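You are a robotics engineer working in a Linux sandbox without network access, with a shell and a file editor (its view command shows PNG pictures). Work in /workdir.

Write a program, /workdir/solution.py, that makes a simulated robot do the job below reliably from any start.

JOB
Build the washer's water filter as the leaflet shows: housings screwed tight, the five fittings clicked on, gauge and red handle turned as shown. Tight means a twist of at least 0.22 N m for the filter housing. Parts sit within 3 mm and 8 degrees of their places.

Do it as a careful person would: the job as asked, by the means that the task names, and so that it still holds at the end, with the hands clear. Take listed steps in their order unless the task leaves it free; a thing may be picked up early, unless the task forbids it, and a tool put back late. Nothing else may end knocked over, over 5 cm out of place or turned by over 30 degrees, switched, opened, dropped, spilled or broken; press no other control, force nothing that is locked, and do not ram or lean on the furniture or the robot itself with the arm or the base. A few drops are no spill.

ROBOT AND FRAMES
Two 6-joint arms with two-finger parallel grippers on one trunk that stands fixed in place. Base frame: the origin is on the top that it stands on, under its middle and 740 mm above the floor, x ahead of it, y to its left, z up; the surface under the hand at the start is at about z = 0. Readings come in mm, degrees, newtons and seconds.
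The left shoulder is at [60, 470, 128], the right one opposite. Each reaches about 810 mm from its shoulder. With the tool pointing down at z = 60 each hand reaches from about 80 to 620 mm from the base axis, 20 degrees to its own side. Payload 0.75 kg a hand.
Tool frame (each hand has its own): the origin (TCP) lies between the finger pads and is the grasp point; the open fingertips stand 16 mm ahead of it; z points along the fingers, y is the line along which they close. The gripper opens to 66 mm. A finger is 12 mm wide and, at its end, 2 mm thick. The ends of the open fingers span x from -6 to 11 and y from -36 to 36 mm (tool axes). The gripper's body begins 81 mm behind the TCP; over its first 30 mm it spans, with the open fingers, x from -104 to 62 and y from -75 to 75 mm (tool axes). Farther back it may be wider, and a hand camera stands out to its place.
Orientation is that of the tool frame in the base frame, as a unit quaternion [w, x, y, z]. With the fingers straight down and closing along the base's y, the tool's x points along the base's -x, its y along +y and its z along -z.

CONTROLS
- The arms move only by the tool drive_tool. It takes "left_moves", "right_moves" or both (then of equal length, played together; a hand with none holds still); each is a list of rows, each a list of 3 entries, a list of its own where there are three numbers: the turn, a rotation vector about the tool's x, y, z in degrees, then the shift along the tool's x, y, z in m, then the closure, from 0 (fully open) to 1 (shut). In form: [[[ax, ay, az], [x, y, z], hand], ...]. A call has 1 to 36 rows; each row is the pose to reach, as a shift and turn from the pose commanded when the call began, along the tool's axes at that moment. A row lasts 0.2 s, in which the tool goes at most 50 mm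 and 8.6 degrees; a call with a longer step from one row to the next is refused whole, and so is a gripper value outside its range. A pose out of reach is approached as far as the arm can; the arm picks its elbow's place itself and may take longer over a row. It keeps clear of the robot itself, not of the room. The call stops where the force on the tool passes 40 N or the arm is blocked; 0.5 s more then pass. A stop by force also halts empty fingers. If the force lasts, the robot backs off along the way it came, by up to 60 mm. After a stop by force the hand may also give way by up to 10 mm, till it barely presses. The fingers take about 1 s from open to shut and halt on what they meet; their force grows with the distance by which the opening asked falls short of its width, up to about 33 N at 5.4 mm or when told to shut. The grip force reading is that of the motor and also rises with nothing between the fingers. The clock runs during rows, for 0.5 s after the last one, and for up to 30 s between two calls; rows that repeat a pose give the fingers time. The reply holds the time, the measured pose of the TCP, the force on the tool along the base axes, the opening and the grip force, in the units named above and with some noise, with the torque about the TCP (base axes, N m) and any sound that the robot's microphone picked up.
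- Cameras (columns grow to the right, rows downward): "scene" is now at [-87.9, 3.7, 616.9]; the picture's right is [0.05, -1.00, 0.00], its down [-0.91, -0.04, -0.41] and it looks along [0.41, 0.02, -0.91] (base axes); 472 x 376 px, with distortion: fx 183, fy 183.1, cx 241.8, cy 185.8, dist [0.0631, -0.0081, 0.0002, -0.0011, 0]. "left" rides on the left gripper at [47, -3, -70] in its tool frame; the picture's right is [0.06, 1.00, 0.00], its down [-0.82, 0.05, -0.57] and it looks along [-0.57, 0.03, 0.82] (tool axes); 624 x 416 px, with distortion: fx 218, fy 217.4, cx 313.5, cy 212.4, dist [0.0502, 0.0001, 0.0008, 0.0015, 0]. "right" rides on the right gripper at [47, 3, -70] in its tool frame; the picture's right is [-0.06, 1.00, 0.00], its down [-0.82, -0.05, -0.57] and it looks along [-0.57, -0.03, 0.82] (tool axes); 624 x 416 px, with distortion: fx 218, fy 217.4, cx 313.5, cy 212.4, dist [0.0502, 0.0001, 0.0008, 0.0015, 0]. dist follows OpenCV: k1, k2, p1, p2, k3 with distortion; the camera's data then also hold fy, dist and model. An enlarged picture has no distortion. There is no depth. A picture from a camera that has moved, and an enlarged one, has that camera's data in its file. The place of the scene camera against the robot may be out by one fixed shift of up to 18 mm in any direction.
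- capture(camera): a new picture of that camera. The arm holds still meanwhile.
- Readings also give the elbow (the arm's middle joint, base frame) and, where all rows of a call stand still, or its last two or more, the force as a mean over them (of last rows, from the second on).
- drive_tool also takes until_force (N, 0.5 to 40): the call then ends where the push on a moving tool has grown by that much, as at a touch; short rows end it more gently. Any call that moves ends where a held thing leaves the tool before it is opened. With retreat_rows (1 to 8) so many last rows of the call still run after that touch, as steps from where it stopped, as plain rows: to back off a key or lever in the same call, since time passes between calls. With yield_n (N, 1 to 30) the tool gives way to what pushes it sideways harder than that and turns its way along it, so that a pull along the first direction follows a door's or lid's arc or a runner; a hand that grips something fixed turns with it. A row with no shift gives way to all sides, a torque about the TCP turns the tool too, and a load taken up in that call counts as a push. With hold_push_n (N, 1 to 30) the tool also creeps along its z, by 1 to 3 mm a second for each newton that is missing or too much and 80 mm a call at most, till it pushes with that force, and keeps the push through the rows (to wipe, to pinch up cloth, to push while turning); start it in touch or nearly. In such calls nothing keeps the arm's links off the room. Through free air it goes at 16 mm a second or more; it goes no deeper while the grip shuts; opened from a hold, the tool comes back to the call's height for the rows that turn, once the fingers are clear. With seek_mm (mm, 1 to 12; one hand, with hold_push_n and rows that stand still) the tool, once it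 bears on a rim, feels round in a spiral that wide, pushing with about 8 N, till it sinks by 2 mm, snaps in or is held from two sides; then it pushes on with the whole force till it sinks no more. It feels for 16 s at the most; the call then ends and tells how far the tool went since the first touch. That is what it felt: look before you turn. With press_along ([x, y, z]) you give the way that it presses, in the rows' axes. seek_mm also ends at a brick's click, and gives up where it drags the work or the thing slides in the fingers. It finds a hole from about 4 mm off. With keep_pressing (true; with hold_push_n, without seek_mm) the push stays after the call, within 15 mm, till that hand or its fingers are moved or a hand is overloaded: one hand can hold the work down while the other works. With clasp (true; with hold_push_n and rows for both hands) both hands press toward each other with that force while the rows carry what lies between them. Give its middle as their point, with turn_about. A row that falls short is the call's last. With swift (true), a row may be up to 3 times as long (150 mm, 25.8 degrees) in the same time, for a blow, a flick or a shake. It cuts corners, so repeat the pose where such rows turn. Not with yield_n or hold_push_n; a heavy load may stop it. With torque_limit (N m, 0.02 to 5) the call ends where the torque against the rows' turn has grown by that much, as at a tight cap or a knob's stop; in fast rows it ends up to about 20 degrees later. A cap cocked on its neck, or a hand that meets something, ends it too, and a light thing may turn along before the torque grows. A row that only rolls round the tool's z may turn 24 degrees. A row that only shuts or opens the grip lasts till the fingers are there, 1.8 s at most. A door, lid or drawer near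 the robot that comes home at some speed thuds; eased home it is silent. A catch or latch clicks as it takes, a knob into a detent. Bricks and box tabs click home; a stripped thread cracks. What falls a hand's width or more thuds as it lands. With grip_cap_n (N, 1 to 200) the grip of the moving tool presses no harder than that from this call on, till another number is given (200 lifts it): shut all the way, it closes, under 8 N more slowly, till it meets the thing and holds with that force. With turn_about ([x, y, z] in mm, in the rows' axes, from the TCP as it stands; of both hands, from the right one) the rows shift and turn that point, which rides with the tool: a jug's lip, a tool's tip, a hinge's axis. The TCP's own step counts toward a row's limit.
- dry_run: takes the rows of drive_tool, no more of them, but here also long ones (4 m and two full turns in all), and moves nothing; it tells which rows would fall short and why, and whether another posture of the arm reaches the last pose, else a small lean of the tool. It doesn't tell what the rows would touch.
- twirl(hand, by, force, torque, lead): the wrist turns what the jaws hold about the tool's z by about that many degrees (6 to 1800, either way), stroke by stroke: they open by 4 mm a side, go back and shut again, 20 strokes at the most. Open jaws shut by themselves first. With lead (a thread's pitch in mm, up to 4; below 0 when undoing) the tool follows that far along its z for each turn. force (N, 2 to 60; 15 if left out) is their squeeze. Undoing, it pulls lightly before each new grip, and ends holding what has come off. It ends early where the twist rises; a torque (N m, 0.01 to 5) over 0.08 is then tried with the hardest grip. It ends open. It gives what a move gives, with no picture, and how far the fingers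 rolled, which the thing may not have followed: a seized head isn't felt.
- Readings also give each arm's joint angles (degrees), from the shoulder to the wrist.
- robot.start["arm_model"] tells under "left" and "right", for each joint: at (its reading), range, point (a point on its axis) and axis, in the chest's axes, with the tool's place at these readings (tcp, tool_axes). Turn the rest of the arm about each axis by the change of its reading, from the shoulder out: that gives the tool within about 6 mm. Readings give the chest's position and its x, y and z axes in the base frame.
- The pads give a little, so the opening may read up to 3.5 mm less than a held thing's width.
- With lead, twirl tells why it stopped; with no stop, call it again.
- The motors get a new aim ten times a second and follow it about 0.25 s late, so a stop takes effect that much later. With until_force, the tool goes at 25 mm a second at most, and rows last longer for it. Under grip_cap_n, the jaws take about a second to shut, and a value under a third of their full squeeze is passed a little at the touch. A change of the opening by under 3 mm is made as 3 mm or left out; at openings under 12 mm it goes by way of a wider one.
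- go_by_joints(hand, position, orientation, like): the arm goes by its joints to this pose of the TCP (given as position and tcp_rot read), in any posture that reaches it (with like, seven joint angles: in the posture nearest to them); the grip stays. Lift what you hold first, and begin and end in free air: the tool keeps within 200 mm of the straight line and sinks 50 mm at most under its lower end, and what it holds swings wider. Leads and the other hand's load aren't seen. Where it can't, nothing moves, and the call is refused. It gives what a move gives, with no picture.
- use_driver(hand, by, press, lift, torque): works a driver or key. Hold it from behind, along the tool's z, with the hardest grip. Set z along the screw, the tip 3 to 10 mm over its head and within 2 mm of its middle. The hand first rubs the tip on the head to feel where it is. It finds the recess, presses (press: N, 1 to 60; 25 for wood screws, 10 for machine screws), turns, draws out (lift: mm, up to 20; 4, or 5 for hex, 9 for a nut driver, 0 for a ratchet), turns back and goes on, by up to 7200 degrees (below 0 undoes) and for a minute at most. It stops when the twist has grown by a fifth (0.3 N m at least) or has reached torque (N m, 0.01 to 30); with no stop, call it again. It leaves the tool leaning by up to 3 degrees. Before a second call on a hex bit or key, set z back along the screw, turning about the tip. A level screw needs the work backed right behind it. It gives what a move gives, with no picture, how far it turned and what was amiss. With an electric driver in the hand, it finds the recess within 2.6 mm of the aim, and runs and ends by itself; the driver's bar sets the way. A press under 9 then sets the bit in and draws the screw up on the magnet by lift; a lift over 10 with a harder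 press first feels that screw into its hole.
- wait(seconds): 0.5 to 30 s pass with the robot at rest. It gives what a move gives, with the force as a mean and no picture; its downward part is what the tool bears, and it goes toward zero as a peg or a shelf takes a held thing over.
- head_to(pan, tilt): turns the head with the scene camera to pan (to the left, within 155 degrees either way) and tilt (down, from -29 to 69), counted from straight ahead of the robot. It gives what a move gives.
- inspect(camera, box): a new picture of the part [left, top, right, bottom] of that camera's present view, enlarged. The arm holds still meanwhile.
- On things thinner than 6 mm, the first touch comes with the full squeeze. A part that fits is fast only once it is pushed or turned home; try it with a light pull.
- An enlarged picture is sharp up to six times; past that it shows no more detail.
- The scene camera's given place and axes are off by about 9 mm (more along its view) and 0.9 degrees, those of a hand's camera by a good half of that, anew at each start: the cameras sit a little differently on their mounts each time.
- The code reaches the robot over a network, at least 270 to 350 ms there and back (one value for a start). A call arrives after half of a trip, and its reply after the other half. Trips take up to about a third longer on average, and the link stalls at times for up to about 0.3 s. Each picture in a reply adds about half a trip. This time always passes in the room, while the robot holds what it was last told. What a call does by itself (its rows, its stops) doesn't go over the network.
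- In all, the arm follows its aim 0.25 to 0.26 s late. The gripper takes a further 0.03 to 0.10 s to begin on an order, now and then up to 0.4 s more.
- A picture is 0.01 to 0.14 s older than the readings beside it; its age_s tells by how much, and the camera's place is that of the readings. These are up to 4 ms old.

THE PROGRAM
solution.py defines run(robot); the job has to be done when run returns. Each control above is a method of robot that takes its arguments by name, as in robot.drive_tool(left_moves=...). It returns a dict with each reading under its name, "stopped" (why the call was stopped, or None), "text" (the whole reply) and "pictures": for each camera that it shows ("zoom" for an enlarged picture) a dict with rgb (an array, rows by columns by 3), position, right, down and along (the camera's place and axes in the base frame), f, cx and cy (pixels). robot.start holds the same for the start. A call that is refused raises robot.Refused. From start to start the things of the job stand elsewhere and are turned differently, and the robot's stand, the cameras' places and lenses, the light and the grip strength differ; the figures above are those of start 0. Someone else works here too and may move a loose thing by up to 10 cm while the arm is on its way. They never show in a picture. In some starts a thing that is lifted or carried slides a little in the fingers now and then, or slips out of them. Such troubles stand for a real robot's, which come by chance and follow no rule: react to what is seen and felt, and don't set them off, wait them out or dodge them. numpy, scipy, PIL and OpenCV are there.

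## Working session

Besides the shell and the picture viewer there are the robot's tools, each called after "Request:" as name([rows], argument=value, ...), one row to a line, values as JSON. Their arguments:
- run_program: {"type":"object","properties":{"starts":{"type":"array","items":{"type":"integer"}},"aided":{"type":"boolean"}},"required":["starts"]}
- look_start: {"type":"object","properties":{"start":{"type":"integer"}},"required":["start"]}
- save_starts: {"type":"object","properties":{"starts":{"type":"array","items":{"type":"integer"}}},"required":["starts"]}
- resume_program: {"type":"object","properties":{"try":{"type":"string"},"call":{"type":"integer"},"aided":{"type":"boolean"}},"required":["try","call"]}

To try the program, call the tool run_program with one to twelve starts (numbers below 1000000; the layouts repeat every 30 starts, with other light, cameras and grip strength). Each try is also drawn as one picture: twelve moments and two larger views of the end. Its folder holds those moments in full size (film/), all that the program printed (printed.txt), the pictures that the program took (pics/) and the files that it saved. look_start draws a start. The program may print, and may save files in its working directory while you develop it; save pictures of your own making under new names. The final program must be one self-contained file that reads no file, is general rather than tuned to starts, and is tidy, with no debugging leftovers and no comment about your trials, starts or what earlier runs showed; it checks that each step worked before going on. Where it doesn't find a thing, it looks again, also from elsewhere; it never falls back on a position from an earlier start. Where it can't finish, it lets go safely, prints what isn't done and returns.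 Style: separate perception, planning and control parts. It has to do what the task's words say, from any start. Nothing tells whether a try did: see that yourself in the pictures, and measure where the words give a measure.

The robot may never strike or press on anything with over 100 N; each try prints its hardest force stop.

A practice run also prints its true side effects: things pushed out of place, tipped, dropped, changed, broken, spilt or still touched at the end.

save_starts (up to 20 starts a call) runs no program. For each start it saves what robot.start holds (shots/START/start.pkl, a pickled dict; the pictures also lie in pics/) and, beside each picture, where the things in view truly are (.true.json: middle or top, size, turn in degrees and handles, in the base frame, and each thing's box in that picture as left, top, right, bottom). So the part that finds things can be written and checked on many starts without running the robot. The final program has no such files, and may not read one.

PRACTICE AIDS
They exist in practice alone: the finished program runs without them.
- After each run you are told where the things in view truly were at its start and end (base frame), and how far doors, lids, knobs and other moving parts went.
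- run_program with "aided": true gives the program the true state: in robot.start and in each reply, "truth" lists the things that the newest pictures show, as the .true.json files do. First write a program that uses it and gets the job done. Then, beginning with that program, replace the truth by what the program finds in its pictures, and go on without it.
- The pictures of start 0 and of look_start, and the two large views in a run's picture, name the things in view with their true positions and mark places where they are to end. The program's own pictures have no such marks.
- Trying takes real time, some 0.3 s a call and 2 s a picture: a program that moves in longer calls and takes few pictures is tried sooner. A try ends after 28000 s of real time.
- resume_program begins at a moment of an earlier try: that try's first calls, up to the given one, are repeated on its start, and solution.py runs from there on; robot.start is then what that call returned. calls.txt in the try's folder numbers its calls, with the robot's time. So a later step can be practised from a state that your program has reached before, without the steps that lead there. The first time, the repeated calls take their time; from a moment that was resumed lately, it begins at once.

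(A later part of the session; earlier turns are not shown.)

```bash
cd /workdir && wc -l src/*.py && cat src/p_job.py
```

```text
    82 src/a_geometry.py
   116 src/b_solids.py
   142 src/c_models.py
   193 src/d_edges.py
   168 src/e_kinematics.py
   200 src/f_finder.py
   150 src/g_world.py
   233 src/h_planner.py
   201 src/k_drive.py
   196 src/m_eyes.py
   457 src/p_job.py
  2138 total
# ======================================================================================
# Control: taking, putting down and mounting the parts
# ======================================================================================

TIGHT_TWIST, ROLL_FRICTION = 0.36, 0.07     # N m, as the motors tell them
NUDGE = (1.0, 1.0, 0.4)                     # how far work on the manifold may shift and turn it


@dataclass
class Hold:
    """A part in a hand, with its pose in the tool's frame."""
    hand: Hand
    part: Part
    grasp: Grasp
    held: np.ndarray

    def pose(self):
        return self.hand.pose() @ self.held

    def body(self):
        return self.part.kind.solids, self.pose()

    def slipped(self):
        return self.hand.reading("width") < min(self.grasp.width / 2, 8)

    def actual_grasp(self):
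        return replace(self.grasp, tool=inverse(self.held))


class Builder:
    def __init__(self, robot):
        self.link = Link(robot)
        self.calibration = Calibration(robot.start)
        self.world = World(self.calibration, lambda name, T: self.hands[name].reaches(T))
        self.hands = {name: Hand(self.link, self.calibration, name) for name in HANDS}
        self.eyes = Eyes(self.link, self.world, self.hands)
        self.hold = None
        DEV.attach(self)  #D

    # ---------------------------------------------------------------- getting about

    def room(self, hand):
        other = next(other for other in self.hands.values() if other is not hand)
        return Room(hand.arm, self.world.things() + self.world.fixtures() + arm_bodies(other.arm, other.joints(), OPEN_WIDTH))

    def travel(self, hand, T):
        load = apply(self.hold.held, self.hold.part.kind.skin) if self.hold else None
        opening = max(hand.opening, hand.reading("width"))
        hand.follow(self.room(hand).route(hand.joints(), hand.goal(T), opening, load))

    def rest_pose(self, hand):
        side = np.sign(hand.arm.shoulder[1])
        return pose((230, side * 520, 300), tool_axes(side * 15))

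    def park(self, *hands):
        for hand in hands:
            if np.linalg.norm((hand.pose() - self.rest_pose(hand))[:3, 3]) > 40:
                self.travel(hand, self.rest_pose(hand))

    def use(self, name):
        self.park(*[hand for hand in self.hands.values() if hand.name != name])
        return self.hands[name]

    # ---------------------------------------------------------------- getting to know the table

    def viewpoint(self, hand, spot, back, turn, tilt, height):
        """A pose that looks at a spot from the hand's own side, moved towards the shoulder till it is free."""
        room, home = self.room(hand), unit((hand.arm.shoulder - spot) * [1, 1, 0])
        axes = tool_axes(heading(-home) + np.sign(hand.arm.shoulder[1]) * turn, tilt)
        for further, higher in itertools.product(range(0, 200, 20), (0, 40)):
            T = pose(spot + home * (back + further) + UP * (height + higher), axes)
            q = hand.arm.joints(T)
            if hand.arm.slack(q) > 8 and min(room.gaps(q, OPEN_WIDTH)) > 25:
                return T

    def calibrate(self, hand):
        """Look at the manifold from six sides, which shows the arm's errors."""
        looks = ((110, 0, 0, 190), (110, -80, 0, 150), (60, 80, 0, 150), (40, 0, 25, 150), (120, 30, -25, 170), (170, -30, 15, 150))
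        for look in looks:
            T = self.viewpoint(hand, self.world.manifold()[:3, 3], *look)
            if T is not None:
                self.travel(hand, T)
                self.eyes.sight_manifold(hand.name, self.eyes.view(hand.name))
        self.calibration.refit()
        self.park(hand)

    def prepare(self):
        eyes = self.eyes
        for hand in self.hands.values():
            hand.resync()
            hand.follow([hand.goal(self.rest_pose(hand))])
            eyes.sight_fingers(hand.name, eyes.view(hand.name))
        for pan, tilt in ((0, 61), (15, 69), (-15, 50)):
            self.link.call("head_to", pan=pan, tilt=tilt)
            table = eyes.table_view()
            if eyes.find_manifold("scene", table, 4.0):
                break
        else:
            raise Trouble("the manifold is not to be seen")
        eyes.find_furniture(table, 4.0)
        eyes.survey(table, 3.0)
        for hand in self.hands.values():
            self.calibrate(hand)
        for part in self.world.parts:
            part.pose = None
        eyes.sight_manifold("scene", table)
        eyes.find_furniture(table, 1.0)
        eyes.survey(table)
        DEV.note("state", self.calibration.state)  #D

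    def resurvey(self):
        self.park(*self.hands.values())
        table = self.eyes.table_view()
        self.calibration.loosen((2, 2, 1))
        self.eyes.sight_manifold("scene", table)
        self.eyes.survey(table)

    def hunt(self, kind):
        """Search for a part with the hand cameras from all sides, first where it was lost."""
        middle = self.world.manifold()[:3, 3]
        spots = [part.lost_at * [1, 1, 0] for part in self.world.loose(kind) if part.lost_at is not None] + [middle]
        spots += [np.array([x, side * y, 0]) for side in (-1, 1) for x, y in ((450, 130), (420, 420), (60, 180))]
        for spot, (turn, leaning) in itertools.product(spots, ((0, False), (110, False), (-110, False), (30, True))):
            if any(part.pose is not None for part in self.world.loose(kind)):
                return
            hand = self.use("left" if spot[1] > 0 else "right")
            T = self.viewpoint(hand, spot, 0, turn, 0, 200)
            if T is not None:
                hand.opening = OPEN_WIDTH
                self.travel(hand, T)
                self.eyes.find_parts(hand.name, self.eyes.view(hand.name), leaning=leaning)

    # ---------------------------------------------------------------- taking and putting down

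    def take(self, move):
        """Pick a part up; gives False if it has to be planned anew because the part has moved."""
        hand, part, grasp, kind = self.use(move.hand), move.part, move.grasp, move.part.kind
        away, distance = approach(kind, part.pose, grasp)

        def above(height):
            return shifted(part.pose @ grasp.tool, away * height)

        hand.opening = grasp.opening()
        self.travel(hand, above(distance))
        if not self.eyes.sight_part(hand.name, part):
            return False
        hand.line(above(distance - 15))
        hand.line(above(14))
        if not self.eyes.sight_part(hand.name, part, closely=True):
            hand.line(shifted(hand.pose(), away * (distance - 14)))
            return False
        hand.settle(above(7), above(0), 1.5)
        hand.advance(above(0))
        width = hand.grip(0.0)
        DEV.status(hand, "  gripped")  #D
        if not grasp.width - 4.5 < width < grasp.width + 3:
            raise Trouble(f"the fingers closed to {width} mm on the {kind.name}")
        held = inverse(hand.pose()) @ part.pose
        held[1, 3] -= apply(held, apply(grasp.tool, PAD))[1]
        self.hold, part.pose = Hold(hand, part, grasp, held), None
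        hand.line(shifted(hand.pose(), away * distance))
        self.check_hold()
        return True

    def check_hold(self, view=None):
        hold = self.hold
        hand, kind = hold.hand, hold.part.kind
        if hold.slipped():
            raise Trouble(f"the {kind.name} has slipped out of the fingers")
        hold.held = self.eyes.sight_held(hand.name, view or self.eyes.view(hand.name), kind, hold.held)

    def let_go(self, opening, away, distance):
        hand, self.hold = self.hold.hand, None
        hand.withdraw(opening, away * distance)

    def put_down(self, postures, at, aside=None):
        hold = self.hold
        hand, part = hold.hand, hold.part
        planner = Planner(self.world, part, at)
        wishes = [(grasp, posture, where) for where in (aside, hand.arm.shoulder) for posture in postures
                  for grasp in (hold.actual_grasp(), hold.grasp)]
        rests = (planner.put_down(hand.name, *wish)[1] for wish in wishes)
        rest = next((T for T in rests if T is not None), None)
        if rest is None:
            raise Trouble(f"there is no room to put the {part.kind.name} down")
        away, distance = approach(part.kind, rest, hold.grasp)

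        def above(height):
            return shifted(rest @ inverse(hold.held), UP * height)

        DEV.note("  put down at", rest[:3, 3], posture_of(rest))  #D
        self.travel(hand, above(distance))
        hand.line(above(20))
        self.check_hold()
        hand.settle(above(7), above(0), 2.5)
        for height in (0.5, -1.5, -3.5, -5.5, -7.5):
            hand.advance(above(height))
            DEV.status(hand, f"    lowered {height} {(hand.pose() - above(0))[:3, 3]}")  #D
            if (hand.pose() - above(height))[2, 3] > 2.0:
                break
        part.pose = shifted(rest, (hold.pose() - rest)[:3, 3] * [1, 1, 0])
        self.let_go(hold.grasp.opening(), away, distance)
        self.eyes.sight_part(hand.name, part)

    # ---------------------------------------------------------------- mounting

    def press_down(self, hand, part, tool_at, height_now, end, entry, most):
        """Go down to the end, a fitting till it snaps, with no more force than it takes and with little before
        the entry is passed, steering against any drift. Gives the height reached."""
        heard, push, drift, height = len(self.link.sounds), 0.0, np.zeros(3), height_now()
        end -= 3.0 if part.kind in FITTINGS else 0.5
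        for _ in range(40):
            try:
                hand.advance(shifted(tool_at(max(height - 3.5, end - 0.5)), -drift), push)
            except Halted:
                if height > entry - 2.5:
                    raise
            before, height = height, min(height, height_now())
            DEV.status(hand, f"    push {push} height {height:.1f} off {(hand.pose() - tool_at(height))[:2, 3]}")  #D
            if "snap" in " ".join(self.link.sounds[heard:]):
                part.snapped = True
                return end
            entered, stuck, force = height < entry - 2.5, before - height < 1.0, hand.reading("wrist_force")
            off = (hand.pose() - tool_at(height))[:3, 3] * [1, 1, 0]
            drift = np.clip(drift + 0.7 * entered * (off - np.clip(off, -0.7, 0.7)), -4, 4)
            push += 4.0 * stuck
            strained = force[2] > most + 8 or self.hold and np.linalg.norm(force) > 34
            at_end = height < end + 2 * (part.kind in CARTRIDGES and stuck and push > 16)
            if at_end or push > (most if entered else 5.0) or strained and stuck or not hand.in_step:
                break
        return height

    def line_up(self, seat, height, offset=(0, 0)):
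        """Bring the held part over its seat, by sight; gives the tool's pose for each height, and the present height."""
        hold = self.hold
        hand, kind = hold.hand, hold.part.kind

        def tool_at(z):
            return M @ pose((*(seat[:2, 3] + offset), z), seat[:3, :3]) @ inverse(hold.held)

        for look in range(4):
            view = self.eyes.view(hand.name)
            M = self.eyes.sight_manifold(hand.name, view, [hold.body()])
            if M is None:
                raise Trouble("the manifold is not where it was")
            self.check_hold(view)
            miss = difference(hold.pose(), tool_at(height) @ hold.held)
            DEV.note("    miss", miss)  #D
            if np.linalg.norm(miss[:2]) > 25 or angle_between(hold.held[:3, 2], inverse(hold.grasp.tool)[:3, 2]) > 20:
                raise Trouble(f"the {kind.name} can't be lined up with its seat")
            if np.linalg.norm(miss[:2]) < 2.5 and miss[2] < 9 and np.linalg.norm(miss[3:]) < 2.5:
                break
            hand.line(tool_at(height + 5))
        hand.settle(tool_at(height), tool_at(height - 15))
        return tool_at, lambda: (inverse(M) @ hold.pose())[2, 3]

    def mount(self, at):
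        """Set the held part on its seat and push it as far as the grip allows."""
        hold = self.hold
        hand, part, kind = hold.hand, hold.part, hold.part.kind
        cost, seat = Planner(self.world, part, at).seating(hand.name, hold.grasp)
        if cost == np.inf:
            raise Trouble(f"the hand can't reach the seat of the {kind.name}")
        over = self.world.manifold() @ shifted(seat, UP * (kind.entry - kind.home + (14 if kind is HOUSING else 22)))
        self.travel(hand, over @ inverse(hold.held))
        entry, end = kind.entry, kind.home
        if kind is HOUSING:
            tool_at, _ = self.line_up(seat, kind.entry + 6)
            hand.line(tool_at(CUP_TOP + 10))
            entry, end = CUP_TOP, THREAD_TOP
        for offset in ((0, 0), (0, 0), (1, 0), (-1, 0), (0, 1), (0, -1)):
            tool_at, height_now = self.line_up(seat, entry + 4, offset)
            if kind is COLLAR:
                hand.advance(tool_at(entry - 3.5))
                DEV.status(hand, f"    collar height {height_now():.1f} off {(hand.pose() - tool_at(height_now()))[:2, 3]}")  #D
                break
            if self.press_down(hand, part, tool_at, height_now, end, entry, 5.0 if kind is HOUSING else 24.0) < entry - 2.5:
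                break
            hand.line(tool_at(entry + 9))
        else:
            raise Trouble(f"the {kind.name} does not go onto its seat")
        part.seat = seat
        self.calibration.loosen(NUDGE)
        self.let_go(14.0 if kind is COLLAR else hold.grasp.opening(), UP, 32)

    def press_home(self, hand, part, rise):
        """Press on the top of a mounted part with the fingertips."""
        kind, M = part.kind, self.world.manifold()
        axes = tool_axes(heading(hand.pose()[:3, 1]) - 90)

        def tool_at(z):
            return pose(apply(M, (*part.seat[:2, 3], z + kind.height)) - axes @ (3.6, 0, FINGERTIP), axes)

        start = max(kind.entry - kind.height if kind is COLLAR else 0, kind.home + max(rise, 0)) + 5
        hand.line(tool_at(start + 12))
        hand.grip(kind.press)
        hand.settle(tool_at(start), tool_at(start - 15))
        self.calibration.loosen(NUDGE)
        self.press_down(hand, part, tool_at, lambda: start + (hand.pose() - tool_at(start))[2, 3], kind.home, np.inf,
                        12.0 if kind is COLLAR else 36.0)
        hand.withdraw(kind.press, (tool_at(start + 18) - hand.pose())[:3, 3])
        hand.grip(OPEN_WIDTH)

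    def hand_over(self, part):
        """The hand that is above a mounted part, or else the best one, brought there."""
        spot = (self.world.manifold() @ part.seat)[:3, 3]
        for hand in self.hands.values():
            if np.linalg.norm((hand.pose()[:3, 3] - spot)[:2]) < 45:
                return hand
        planner = Planner(self.world, part, tuple(part.seat[:2, 3]))
        hand = self.use(min(HANDS, key=lambda name: planner.access(name)[0]))
        hand.opening = OPEN_WIDTH
        self.travel(hand, planner.access(hand.name)[1])
        return hand

    def finish(self, part):
        """See that a mounted part is home, and help it there."""
        hand, kind = self.hand_over(part), part.kind
        for attempt in range(4):
            offset = self.eyes.sight_seated(hand.name, part)
            if offset is None and not part.snapped:
                part.seat, part.lost_at, part.turned = None, hand.pose()[:3, 3], 0.0
                raise Trouble(f"the {kind.name} is not on its seat")
            if kind is HOUSING:
                return self.screw(hand, part)
            if part.snapped or kind not in FITTINGS and offset[2] < (2.0 if attempt or kind is COLLAR else 1.3):
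                return
            self.press_home(hand, part, offset[2])
        raise Trouble(f"the {kind.name} does not go home")

    # ---------------------------------------------------------------- screwing

    def screw(self, hand, part):
        """Turn a housing in strokes until it is tight, and see that it has gone down all the way."""
        for _ in range(14):
            tight = self.stroke(hand, part)
            self.calibration.loosen(NUDGE)
            if tight:
                offset = self.eyes.sight_seated(hand.name, part)
                if offset is None or offset[2] < 2.5:
                    return
                raise Trouble("the housing has jammed on its thread")
        raise Trouble("the housing does not get tight")

    def stroke(self, hand, part):
        """Grip the housing and roll the wrist as far as there is room, near the thread's end in small steps.
        Gives whether the twist has risen to that of a tight housing."""
        sense, M = hand.arm.sense, self.world.manifold()

        def tool_at(roll, rise=0.0):
            mouth = np.interp(part.turned, (0, THREAD_TURN), (THREAD_TOP, HOUSING.home))
            q = hand.arm.joints(pose(apply(M, (*part.seat[:2, 3], mouth + 79 + rise)), tool_axes(0)))
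            return hand.arm.tool([*q[:5], sense * roll])

        room = Room(hand.arm, self.world.things(without=part) + self.world.fixtures())
        roll, last = longest_run(range(-155, 156, 10), lambda roll: min(room.gaps(hand.arm.joints(tool_at(roll)), OPEN_WIDTH)) > 3)
        if last - roll < 40:
            raise Trouble("there is no room to turn the housing")
        hand.opening = OPEN_WIDTH
        self.travel(hand, tool_at(roll, 34))
        M = self.eyes.sight_manifold(hand.name, self.eyes.view(hand.name))
        if M is None:
            raise Trouble("the manifold is not where it was")
        hand.line(tool_at(roll, 8))
        hand.settle(tool_at(roll, 4), tool_at(roll, -4))
        hand.advance(tool_at(roll))
        if abs(hand.grip(0.0) - HOUSING.width) > 4:
            raise Trouble("the housing is not between the fingers")
        hand.way[5], twist = sense, 0.0
        while roll < last and twist < TIGHT_TWIST:
            remaining = THREAD_TURN - 10 - part.turned
            step = min(last - roll, 1.0 if twist > 0.12 else float(np.clip(remaining, 2.0 if remaining > -50 else 4.0, 80.0)))
            roll, part.turned = roll + step, part.turned + step
            hand.advance(tool_at(roll), 8.0)
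            twist = hand.reading("wrist_torque")[2] - ROLL_FRICTION
            DEV.status(hand, f"    turned {part.turned} lag {roll - sense * hand.arm.joints(hand.pose())[5]:.1f} off {(hand.pose() - tool_at(roll))[:3, 3]}")  #D
        hand.withdraw(OPEN_WIDTH, UP * 34)
        return twist >= TIGHT_TWIST

    # ---------------------------------------------------------------- the job

    def clear_hand(self, hand, gently):
        """Leave whatever a hand was doing, with its fingers empty and clear."""
        hold = self.hold if self.hold and self.hold.hand is hand else None
        if hold and hold.slipped():
            hold.part.lost_at, hold, self.hold = hand.pose()[:3, 3], None, None
        if hold and not gently:
            hand.touch_down()
            hold.part.lost_at, hold, self.hold = hand.pose()[:3, 3], None, None
        if not hold and hand.opening < hand.reading("width") - 1:
            hand.grip(min(OPEN_WIDTH, hand.reading("width") + 16))
        if not hand.in_step or hand.pose()[2, 3] < 200:
            hand.back_off(50)
        if hold:
            self.put_down((UPRIGHT, LYING), None, hand.arm.shoulder)

    def recover(self):
        """Get both hands empty and out of the way, and look at the table afresh."""
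        self.world.setbacks += [(hand.name, hand.pose()) for hand in self.hands.values()]
        for attempt in range(4):
            try:
                for hand in self.hands.values():
                    self.clear_hand(hand, gently=attempt < 2)
                return self.resurvey()
            except Trouble as trouble:
                print(f"While clearing the hands: {trouble}")
                DEV.note("TROUBLE in recover", trouble)  #D

    def install(self, kind, at):
        """Bring a loose part onto its seat, by as many moves as it takes."""
        for _ in range(12):
            if all(part.pose is None for part in self.world.loose(kind)):
                self.hunt(kind)
            if self.world.adopt(kind, at):
                return self.world.mounted(kind, at)
            move = plan_move(self.world, kind, at)
            DEV.note(f" move {move.part.kind.name} {move.hand} lean {move.grasp.lean} cost {move.cost:.1f} -> {move.posture}")  #D
            if not self.take(move):
                continue
            if move.posture is None:
                self.mount(at)
                return move.part
            self.put_down([move.posture], at if move.aside is None else None, move.aside)
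        raise Trouble(f"the {kind.name} does not get to its seat")

    def complete(self, kind, at):
        """Try a step up to three times; gives whether it is done."""
        for attempt in range(3):
            DEV.note(f"== {kind.name} {at} attempt {attempt}")  #D
            try:
                self.finish(self.world.mounted(kind, at) or self.install(kind, at))
                return True
            except Trouble as trouble:
                print(f"{kind.name}: {trouble}")
                DEV.note("TROUBLE", trouble)  #D
                self.recover()
        return False

    def build(self):
        """Work through the leaflet, leaving open any cup that lacks a part; gives the steps not done."""
        self.prepare()
        undone = []
        for stage in STAGES:
            blocked = [step for step in stage if any(step[1] == at for _, at in undone)]
            failed = [step for step in stage if step not in blocked and not self.complete(*step)]
            undone += blocked + [step for step in failed if not self.complete(*step)]
        self.park(*self.hands.values())
        return undone


def run(robot):
    try:
        undone = Builder(robot).build()
    except Trouble as trouble:
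        print(f"The water filter is not finished: {trouble}")
    else:
        print("Not done: " + ", ".join(kind.name for kind, _ in undone) if undone else "The water filter is built.")
```

```bash
cd /workdir && cat src/m_eyes.py src/k_drive.py
```

```text
# ======================================================================================
# Perception: keeping the world and the calibration up to date with the three cameras
# ======================================================================================

SEARCH_ORDER = (SEDIMENT, CARBON, RESIN, HOUSING, COLLAR, GAUGE, HANDLE, OUTLET, INLET, CAP)


def convincing(kind, find):
    large = find.area > 0.12 * kind.radius * max(kind.radius, kind.height)
    return large and find.share > 0.33 and find.score > (0.5 if askew(find.pose) else 0.4)


class Eyes:
    def __init__(self, link, world, hands):
        self.link, self.world, self.hands, self.calibration = link, world, hands, world.calibration
        self.balance = {name: white_balance(View(picture)) for name, picture in link.robot.start["pictures"].items()}

    def view(self, name, box=None):
        reply = self.link.call("capture", camera=name) if box is None else self.link.call("inspect", camera=name, box=box)
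        return View(next(iter(reply["pictures"].values())), self.balance[name])

    def camera(self, name, view):
        return self.calibration.camera(name, view.stated)

    def robot(self, name):
        """The robot's bodies that a camera may see."""
        bodies = []
        for hand in self.hands.values():
            if hand.name == name:
                bodies.append((gripper_solids(hand.reading("width"))[:4], hand.pose()))
            else:
                bodies += arm_bodies(hand.arm, hand.joints(), hand.reading("width"))
        return bodies

    def scan(self, name, view, things, doubt=1.0):
        scan = Scan(view, self.camera(name, view), things, self.world.fixtures() + self.robot(name), doubt)
        if self.world.table is not None:
            scan.keep_within(self.world.table)
        return scan

    # ---------------------------------------------------------------- the head camera

    def table_view(self):
        """The whole table from above, joined from enlarged pictures."""
        views = [self.view("scene")]
        whole = views[0]
        for x, y in itertools.product((90, 420), (-435, -145, 145, 435)):
            corners = list(itertools.product((x - 200, x + 200), (y - 180, y + 180), (0, 60)))
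            pixels = np.clip(whole.project(apply(inverse(whole.stated), corners)), 0, [whole.width, whole.height])
            views.append(self.view("scene", [*pixels.min(0).tolist(), *pixels.max(0).tolist()]))
        return overhead(views)

    def find_manifold(self, name, view, doubt):
        scan = self.scan(name, view, [], doubt)
        finds = [find for find in scan.search(MANIFOLD, lambda spot: 0.0, 3) if find.score > 0.4]
        DEV.note("  manifold search", [(round(f.area), round(f.score, 2)) for f in finds])  #D
        if finds:
            spot = scan.ground(scan.pixel(apply(finds[0].pose, UP * PLATE_TOP)), PLATE_TOP)
            self.calibration.place_manifold(pose(spot, finds[0].pose[:3, :3]))
        return bool(finds)

    def find_furniture(self, view, doubt):
        """Find the leaflet's board and the table's edges."""
        self.world.leaflet = self.world.table = None
        scan = self.scan("scene", view, self.world.things(), doubt)
        self.world.table = scan.table_edges()
        for find in scan.search(LEAFLET, lambda spot: 0.0, 2)[:1]:
            R = rot_z(heading(find.pose[:, 0]))
            foot = LEAFLET.solids[0].corners[0] * [0, 1, 1]
            self.world.leaflet = pose(scan.ground(scan.pixel(apply(find.pose, foot)), foot[2]) - R @ (foot + [0, 6, 0]), R)

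    def find_parts(self, name, view, doubt=1.0, leaning=False):
        """Look for the loose parts whose places aren't known."""
        scan = self.scan(name, view, self.world.things(), doubt)
        for kind in SEARCH_ORDER:
            for part in self.world.loose(kind):
                finds = [] if part.pose is not None else scan.search(kind, self.world.floor, leaning=leaning)
                finds = [find for find in finds if convincing(kind, find)]
                if finds:
                    part.pose = self.with_dial(kind, scan, finds[0].pose)
                    scan.explain([(kind.solids, part.pose)])
                    DEV.found(part, finds[0])  #D

    def survey(self, view, doubt=1.0):
        """Find all loose parts afresh; those that are hidden now keep the places where they were seen."""
        before = [(part.kind, part.pose) for part in self.world.loose() if part.pose is not None]
        for part in self.world.loose():
            part.pose = None
        self.find_parts("scene", view, doubt)
        eye, bodies = self.camera("scene", view)[:3, 3], self.world.things() + self.robot("scene") + self.world.stand
        for kind, T in before:
            lost = [part for part in self.world.loose(kind) if part.pose is None]
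            towards = kind.middle(T) - eye
            if lost and cast(bodies, eye, unit(towards)[None])[0][0] < np.linalg.norm(towards) - kind.radius - kind.height:
                lost[0].pose = T

    # ---------------------------------------------------------------- the hand cameras

    def sight_fingers(self, name, view):
        """Learn how a hand's camera is mounted from the outline of the open fingers."""
        predict = self.calibration.tool_in(name)
        guess, doubt = self.calibration.expect(predict)
        solids = finger_solids(self.hands[name].reading("width"))
        fits = [fit_body(view, solids, nudged(guess, [0, 0, z, 0, 0, 0]), doubt, reach=30) for z in (-6, 0, 6)]
        fit = max(fits, key=lambda fit: fit.score)
        DEV.note("  fingers", name, round(fit.score, 2), difference(fit.pose, guess))  #D
        if fit.score > 0.4:
            self.calibration.update(predict, fit, spread(0.3, 0.1))
        return fit.score > 0.4

    def sight_manifold(self, name, view, load=(), without=None):
        """Refine the calibration by a view of the manifold. Gives its pose as this view shows it, as it is known
        if it is hidden, or None if it isn't there."""
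        predict = self.calibration.manifold_in(name, view.stated)
        for attempt in range(3):
            guess, doubt = self.calibration.expect(predict)
            wobble, back = carried(self.calibration.WOBBLE, guess), inverse(self.camera(name, view))
            others = [(solids, back @ T) for solids, T in self.world.things(without)[1:] + self.robot(name) + list(load)]
            pixels = 3 * math.sqrt(np.trace(doubt[:3, :3]) + 4 * np.trace(doubt[3:, 3:])) * view.f[0] / abs(inverse(guess)[2, 3])
            fit = fit_body(view, MANIFOLD.solids, guess, 4 * (doubt + wobble), others, float(np.clip(pixels, 6, 40)))
            DEV.note("    manifold", name, round(fit.score, 2), fit.edges, "px", round(pixels), difference(fit.pose, guess))  #D
            if fit.information is None and pixels < 12:
                return self.world.manifold()
            if fit.edges > (8 if pixels < 12 else 25) and fit.score > 0.47 + 3.5 / fit.edges:
                self.calibration.update(predict, fit, wobble)
                return inverse(back) @ fit.pose
            if attempt == 0:
                self.calibration.loosen((8, 8, 3))
            elif attempt == 1 and not self.find_manifold(name, view, 3.0):
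                return None

    def with_dial(self, kind, scan, T):
        """A standing gauge's pose turned as its dial shows; any other pose as it is."""
        yaw = dial_yaw(scan.view, inverse(scan.camera) @ T) if kind is GAUGE and posture_of(T) == UPRIGHT else None
        return T @ pose(R=rot_z(yaw or 0.0))

    def sight_part(self, name, part, closely=False):
        """Refine a resting part's pose, or find where it has gone; gives whether it is about where it was."""
        kind, before = part.kind, part.pose
        scan = self.scan(name, self.view(name), self.world.things(without=part))
        guesses = [before]
        if not closely and kind in (HOUSING, CAP):
            guesses.append(before @ pose(UP * kind.height, rotation([0, 180, 0])))
        finds = [scan.refine(kind, T if closely else scan.match(kind, T, 14).pose, 2.5 if closely else 4.0) for T in guesses]
        find = finds[-1] if finds[-1].merit() > 1.1 * finds[0].merit() else finds[0]
        DEV.note("    part", [(round(f.area), round(float(f.share), 2), round(f.score, 2)) for f in finds], difference(find.pose, before), DEV.error(kind, find.pose))  #D
        if find.share < 0.15 or find.score < 0.4 or find.share + find.score < 0.85:
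            others = [other for leaning in (False, True) for other in scan.search(kind, self.world.floor, leaning=leaning)
                      if np.linalg.norm(kind.middle(other.pose) - kind.middle(before)) < 150 and convincing(kind, other)]
            find = max(others + [find], key=lambda find: find.merit() * (0.85 if askew(find.pose) else 1.0))
            DEV.note("    searched", round(find.area), round(float(find.share), 2), round(find.score, 2), difference(find.pose, before), DEV.error(kind, find.pose))  #D
        if find.share < 0.15 or find.score < 0.3 or find.share + find.score < 0.7:
            part.pose, part.lost_at = None, kind.middle(before)
            raise Trouble(f"the {kind.name} is not where it was")
        part.pose = self.with_dial(kind, scan, find.pose)
        change = difference(part.pose, before)
        return np.linalg.norm(change[:3]) < 12 and np.linalg.norm(change[3:]) < 12

    def sight_held(self, name, view, kind, held):
        """Refine a held part's pose in the tool's frame, allowing that it has slid in the fingers."""
        mount, back = self.calibration.mount(name), inverse(self.camera(name, view))
        others = [(solids, back @ T) for solids, T in self.world.things() + self.robot(name)]
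        pad = pose(PAD)
        about = inverse(pad) @ held

        def fitted(slide, shift, turn, reach):
            guess = inverse(mount) @ nudged(pad, slide) @ about
            prior = carried(spread(shift, turn), about) + spread(0, (0, 0, 6 * (kind is HANDLE)))
            return fit_body(view, kind.solids, guess, prior, others, reach)

        fit = fitted(np.zeros(6), (1.2, 0.4, 1.2), (2.0, 1.0, 0.7) if kind is COLLAR else (0.3, 0.5, 0.5), 7)
        for turn in (0, -12, 12) if fit.score < 0.6 else (0,):
            wide = fitted(np.array([0, 0, 0, 0, turn, 0]), (5, 0.5, 5), (2 if kind is COLLAR else 0.3, 8, 1), 24)
            fit = wide if wide.score > fit.score + 0.12 and wide.edges > 1.15 * fit.edges else fit
        DEV.note("    held", round(fit.score, 2), fit.edges, difference(mount @ fit.pose, held), "g", (mount @ fit.pose)[:3, 3])  #D
        if fit.score < 0.3:
            return held
        yaw = dial_yaw(view, fit.pose) if kind is GAUGE and held[2, 2] < -0.7 else None
        return mount @ fit.pose @ pose(R=rot_z(yaw or 0.0))

    def sight_seated(self, name, part):
        """The mounted part's pose against its seat, or None if it doesn't show there."""
        view, kind = self.view(name), part.kind
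        M = self.sight_manifold(name, view)
        if M is None:
            return None
        back = inverse(self.camera(name, view))
        others = [(solids, back @ T) for solids, T in self.world.things(part, M) + self.robot(name)]
        prior = spread((0.5, 0.5, 3), (3, 3, 5) if kind is COLLAR else (0.7, 0.7, 5))
        fits = [fit_body(view, kind.solids, back @ shifted(M @ part.seat, UP * rise), prior, others, 7)
                for rise in np.arange(0, min(kind.entry - kind.home, 24) + 1, 4)]
        fit = max(fits, key=lambda fit: fit.score)
        yaw = dial_yaw(view, fit.pose) if kind is GAUGE else None
        offset = difference(fit.pose @ pose(R=rot_z(yaw or 0.0)), back @ M @ part.seat)
        DEV.note("    seated", round(fit.score, 2), fit.edges, offset, DEV.seated(part))  #D
        return offset if fit.score > 0.4 else None
# ======================================================================================
# Control: moving one hand accurately with soft, sticky joints
# ======================================================================================

JOINT_STIFFNESS = np.array([43.0, 265.0, 227.0, 10.0, 37.0, 12.0])      # N m per radian


def joint_sag(q):
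    """How far beyond its command each joint hangs, in the middle of its friction band."""
    return gravity_load(q) * [0, 1.27, 0.35, 0.6, 0.4, 0]


def joint_friction(q):
    """Half the width of each joint's friction band."""
    return np.array([0.2, 0.35, 0.55, 0.12, 0.25, 0.3]) + np.abs(gravity_load(q)) * [0, 0.65, 0, 0, 0, 0]


class Halted(Trouble):
    """The robot ended a move early."""


class Link:
    """The connection to the robot, with its latest readings and the sounds heard."""

    def __init__(self, robot):
        self.robot, self.readings, self.sounds = robot, robot.start, []

    def call(self, control, **arguments):
        try:
            reply = getattr(self.robot, control)(**arguments)
        except self.robot.Refused as refusal:
            raise Trouble(f"{control} was refused: {refusal}") from None
        if "left_position" in reply:
            self.readings = reply
        if reply.get("heard"):
            self.sounds.append(str(reply["heard"]))
        DEV.record(control, arguments, reply)  #D
        return reply


class Hand:
    """Drives one arm in true poses: the calibration, the joints' sag and their friction are allowed for."""

    def __init__(self, link, calibration, name):
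        self.link, self.calibration, self.name = link, calibration, name
        self.arm = calibration.arms[name]
        self.command, self.opening, self.in_step = self.joints(), OPEN_WIDTH, False
        self.way, self.trim = np.zeros(6), np.zeros(6)

    def reading(self, key):
        return self.link.readings[f"{self.name}_{key}"]

    def joints(self):
        q = self.arm.joints(tool_reading(self.link.readings, self.name))
        return np.delete(self.reading("joint angles"), 2) if q is None else q

    def pose(self):
        return self.calibration.true_tool(self.name, tool_reading(self.link.readings, self.name))

    def goal(self, T):
        q = self.calibration.read_joints(self.name, T)
        if self.arm.slack(q) < -6:
            raise Trouble("a pose is out of reach")
        return q

    def moves(self, steps):
        """The rows for steps [shift, turn] from the commanded pose, along the tool's axes."""
        closure = 1 - self.opening / OPEN_WIDTH
        return {self.name + "_moves": [[step[3:].tolist(), (step[:3] / 1000).tolist(), closure] for step in steps]}

    def reaches(self, T):
        """Ask the robot whether it would let the hand get to a pose and a little beyond."""
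        q = self.calibration.read_joints(self.name, shifted(T, -3 * UP)) + [0, 0, 1, 0, 0, 0]
        path = np.concatenate([np.linspace(self.command, high_posture(q), 17)[1:], np.linspace(high_posture(q), q, 13)[1:]])
        steps = [np.zeros(6)]
        for q in path:
            step = difference(self.arm.tool(q), self.arm.tool(self.command))
            twin = step - np.concatenate([np.zeros(3), 360 * unit(step[3:])])
            steps.append(min(step, twin, key=lambda option: np.linalg.norm(option - steps[-1])))
        return "fall short" not in self.link.call("dry_run", **self.moves(steps[1:]))["text"]

    def rows(self, steps, **options):
        reply = self.link.call("drive_tool", **self.moves(steps), **options)
        if reply["stopped"] or "out of reach" in reply["text"]:
            self.command, self.in_step = self.joints(), False
            raise Halted(reply["stopped"] or "a pose was out of reach")

    def send(self, corners, stride=35.0, turn=8.0):
        """Play joint commands from the present one through the corners, in steps that fit into rows."""
        commands = [self.command]
        for corner in corners:
            count = 1
            while True:
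                line = np.linspace(commands[-1], corner, count + 1)
                poses = [self.arm.tool(q) for q in line]
                moves = np.array([difference(b, a) for a, b in zip(poses, poses[1:])]).reshape(-1, 2, 3)
                excess = (np.linalg.norm(moves, axis=2) / [stride, turn]).max()
                if excess <= 1:
                    break
                count = max(count + 1, int(count * excess))
            commands += list(line[1:])
        size = min(36, int(165 / turn))
        for first in range(1, len(commands), size):
            chunk, origin = commands[first:first + size], self.arm.tool(self.command)
            self.rows([difference(self.arm.tool(q), origin) for q in chunk])
            self.command = chunk[-1]

    def resync(self):
        """Make the robot's commanded pose known again; the hand must be in free air."""
        command = self.joints() - joint_sag(self.joints())
        T = self.arm.tool(command)
        x, y, z, w = Rotation.from_matrix(T[:3, :3]).as_quat()
        self.link.call("go_by_joints", hand=self.name, position=T[:3, 3].tolist(), orientation=[w, x, y, z],
                       like=np.insert(command, 2, 0.0).tolist())
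        self.command, self.in_step = command, True

    def aim(self, q):
        """The command that holds the joints at q, each at the point of moving on in its way."""
        return q - joint_sag(q) + self.way * joint_friction(q) + self.trim

    def head_for(self, travel):
        self.way, self.trim = np.sign(travel) * (np.abs(travel) > 0.1), np.zeros(6)

    def follow(self, corners):
        """Pass through corners in joint space, pausing at each so that it isn't cut."""
        commands = []
        for before, q in zip([self.joints()] + corners, corners):
            self.head_for(q - before)
            commands += [self.aim(before), self.aim(q), self.aim(q)]
        self.send(commands[:-1])
        if corners and np.abs(self.joints() - corners[-1]).max() > 4:
            self.in_step = False
            raise Trouble("the arm did not arrive")

    def line(self, T, stride=12.0):
        """Go straight to a pose nearby."""
        start = self.pose()
        step = difference(T, start)
        shares = np.linspace(0, 1, 2 + int(np.linalg.norm(step[:3]) / stride))
        path = [self.goal(nudged(start, share * step)) for share in shares]
        commands = []
        for before, q in zip(path, path[1:]):
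            self.head_for((q - before) * len(path))
            commands += [self.aim(q)] if commands else [self.aim(before), self.aim(q)]
        self.send(commands)

    def settle(self, T, onward, tolerance=0.7):
        """Come to rest just at T, each joint arriving in the way in which it goes on towards the onward pose."""
        goal = self.goal(T)
        travel = (self.goal(onward) - goal) / np.linalg.norm((onward - T)[:3, 3])
        self.way, self.trim = np.where(travel < 0, -1.0, 1.0), np.zeros(6)
        run_up = self.way * np.maximum(5 * np.abs(travel), [0.3, 0.4, 0.5, 0.5, 0.5, 0.7])
        for _ in range(5):
            end = self.aim(goal)
            back = end - run_up - 2 * self.way * joint_friction(goal)
            self.send([back, back, end - run_up, end - run_up / 2, end])
            miss = goal - self.joints()
            error = (self.pose() - T)[:3, 3]
            DEV.note("      settle", error, miss)  #D
            if np.linalg.norm(error * [1, 1, 0.3]) < tolerance and np.abs(miss).max() < 1.0:
                break
            self.trim += 0.5 * np.clip(miss, -1.5, 1.5)

    def advance(self, T, push=0.0, stride=3.0):
        """Go on from where the hand settled, pressing down with so many newtons where it is held up."""
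        q = self.goal(T)
        torques = np.degrees(self.arm.jacobian(q)[2]) * -push / 1000
        self.send([self.aim(q) + np.degrees(torques / JOINT_STIFFNESS)], stride)

    def grip(self, opening):
        self.opening = opening
        self.send([self.command])
        return self.reading("width")

    def withdraw(self, opening, offset):
        """Stop pressing, set the fingers and move away."""
        if self.in_step:
            self.head_for(np.zeros(6))
            self.send([self.aim(self.joints())])
        if opening != self.opening:
            self.grip(opening)
        if self.in_step:
            self.line(shifted(self.pose(), offset))
        else:
            self.back_off(np.linalg.norm(offset))

    def vertical(self, height):
        up = self.pose()[:3, :3].T @ UP
        return [np.concatenate([up * z, np.zeros(3)]) for z in np.linspace(0, height, 2 + int(abs(height) / 12))[1:]]

    def back_off(self, height):
        """Rise without knowing the commanded pose."""
        with contextlib.suppress(Halted):
            self.rows(self.vertical(height))
        self.resync()

    def touch_down(self):
        """Go straight down until something is touched."""
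        self.in_step = False
        with contextlib.suppress(Halted):
            self.rows(self.vertical(-min(self.pose()[2, 3], 400)), until_force=8)
```

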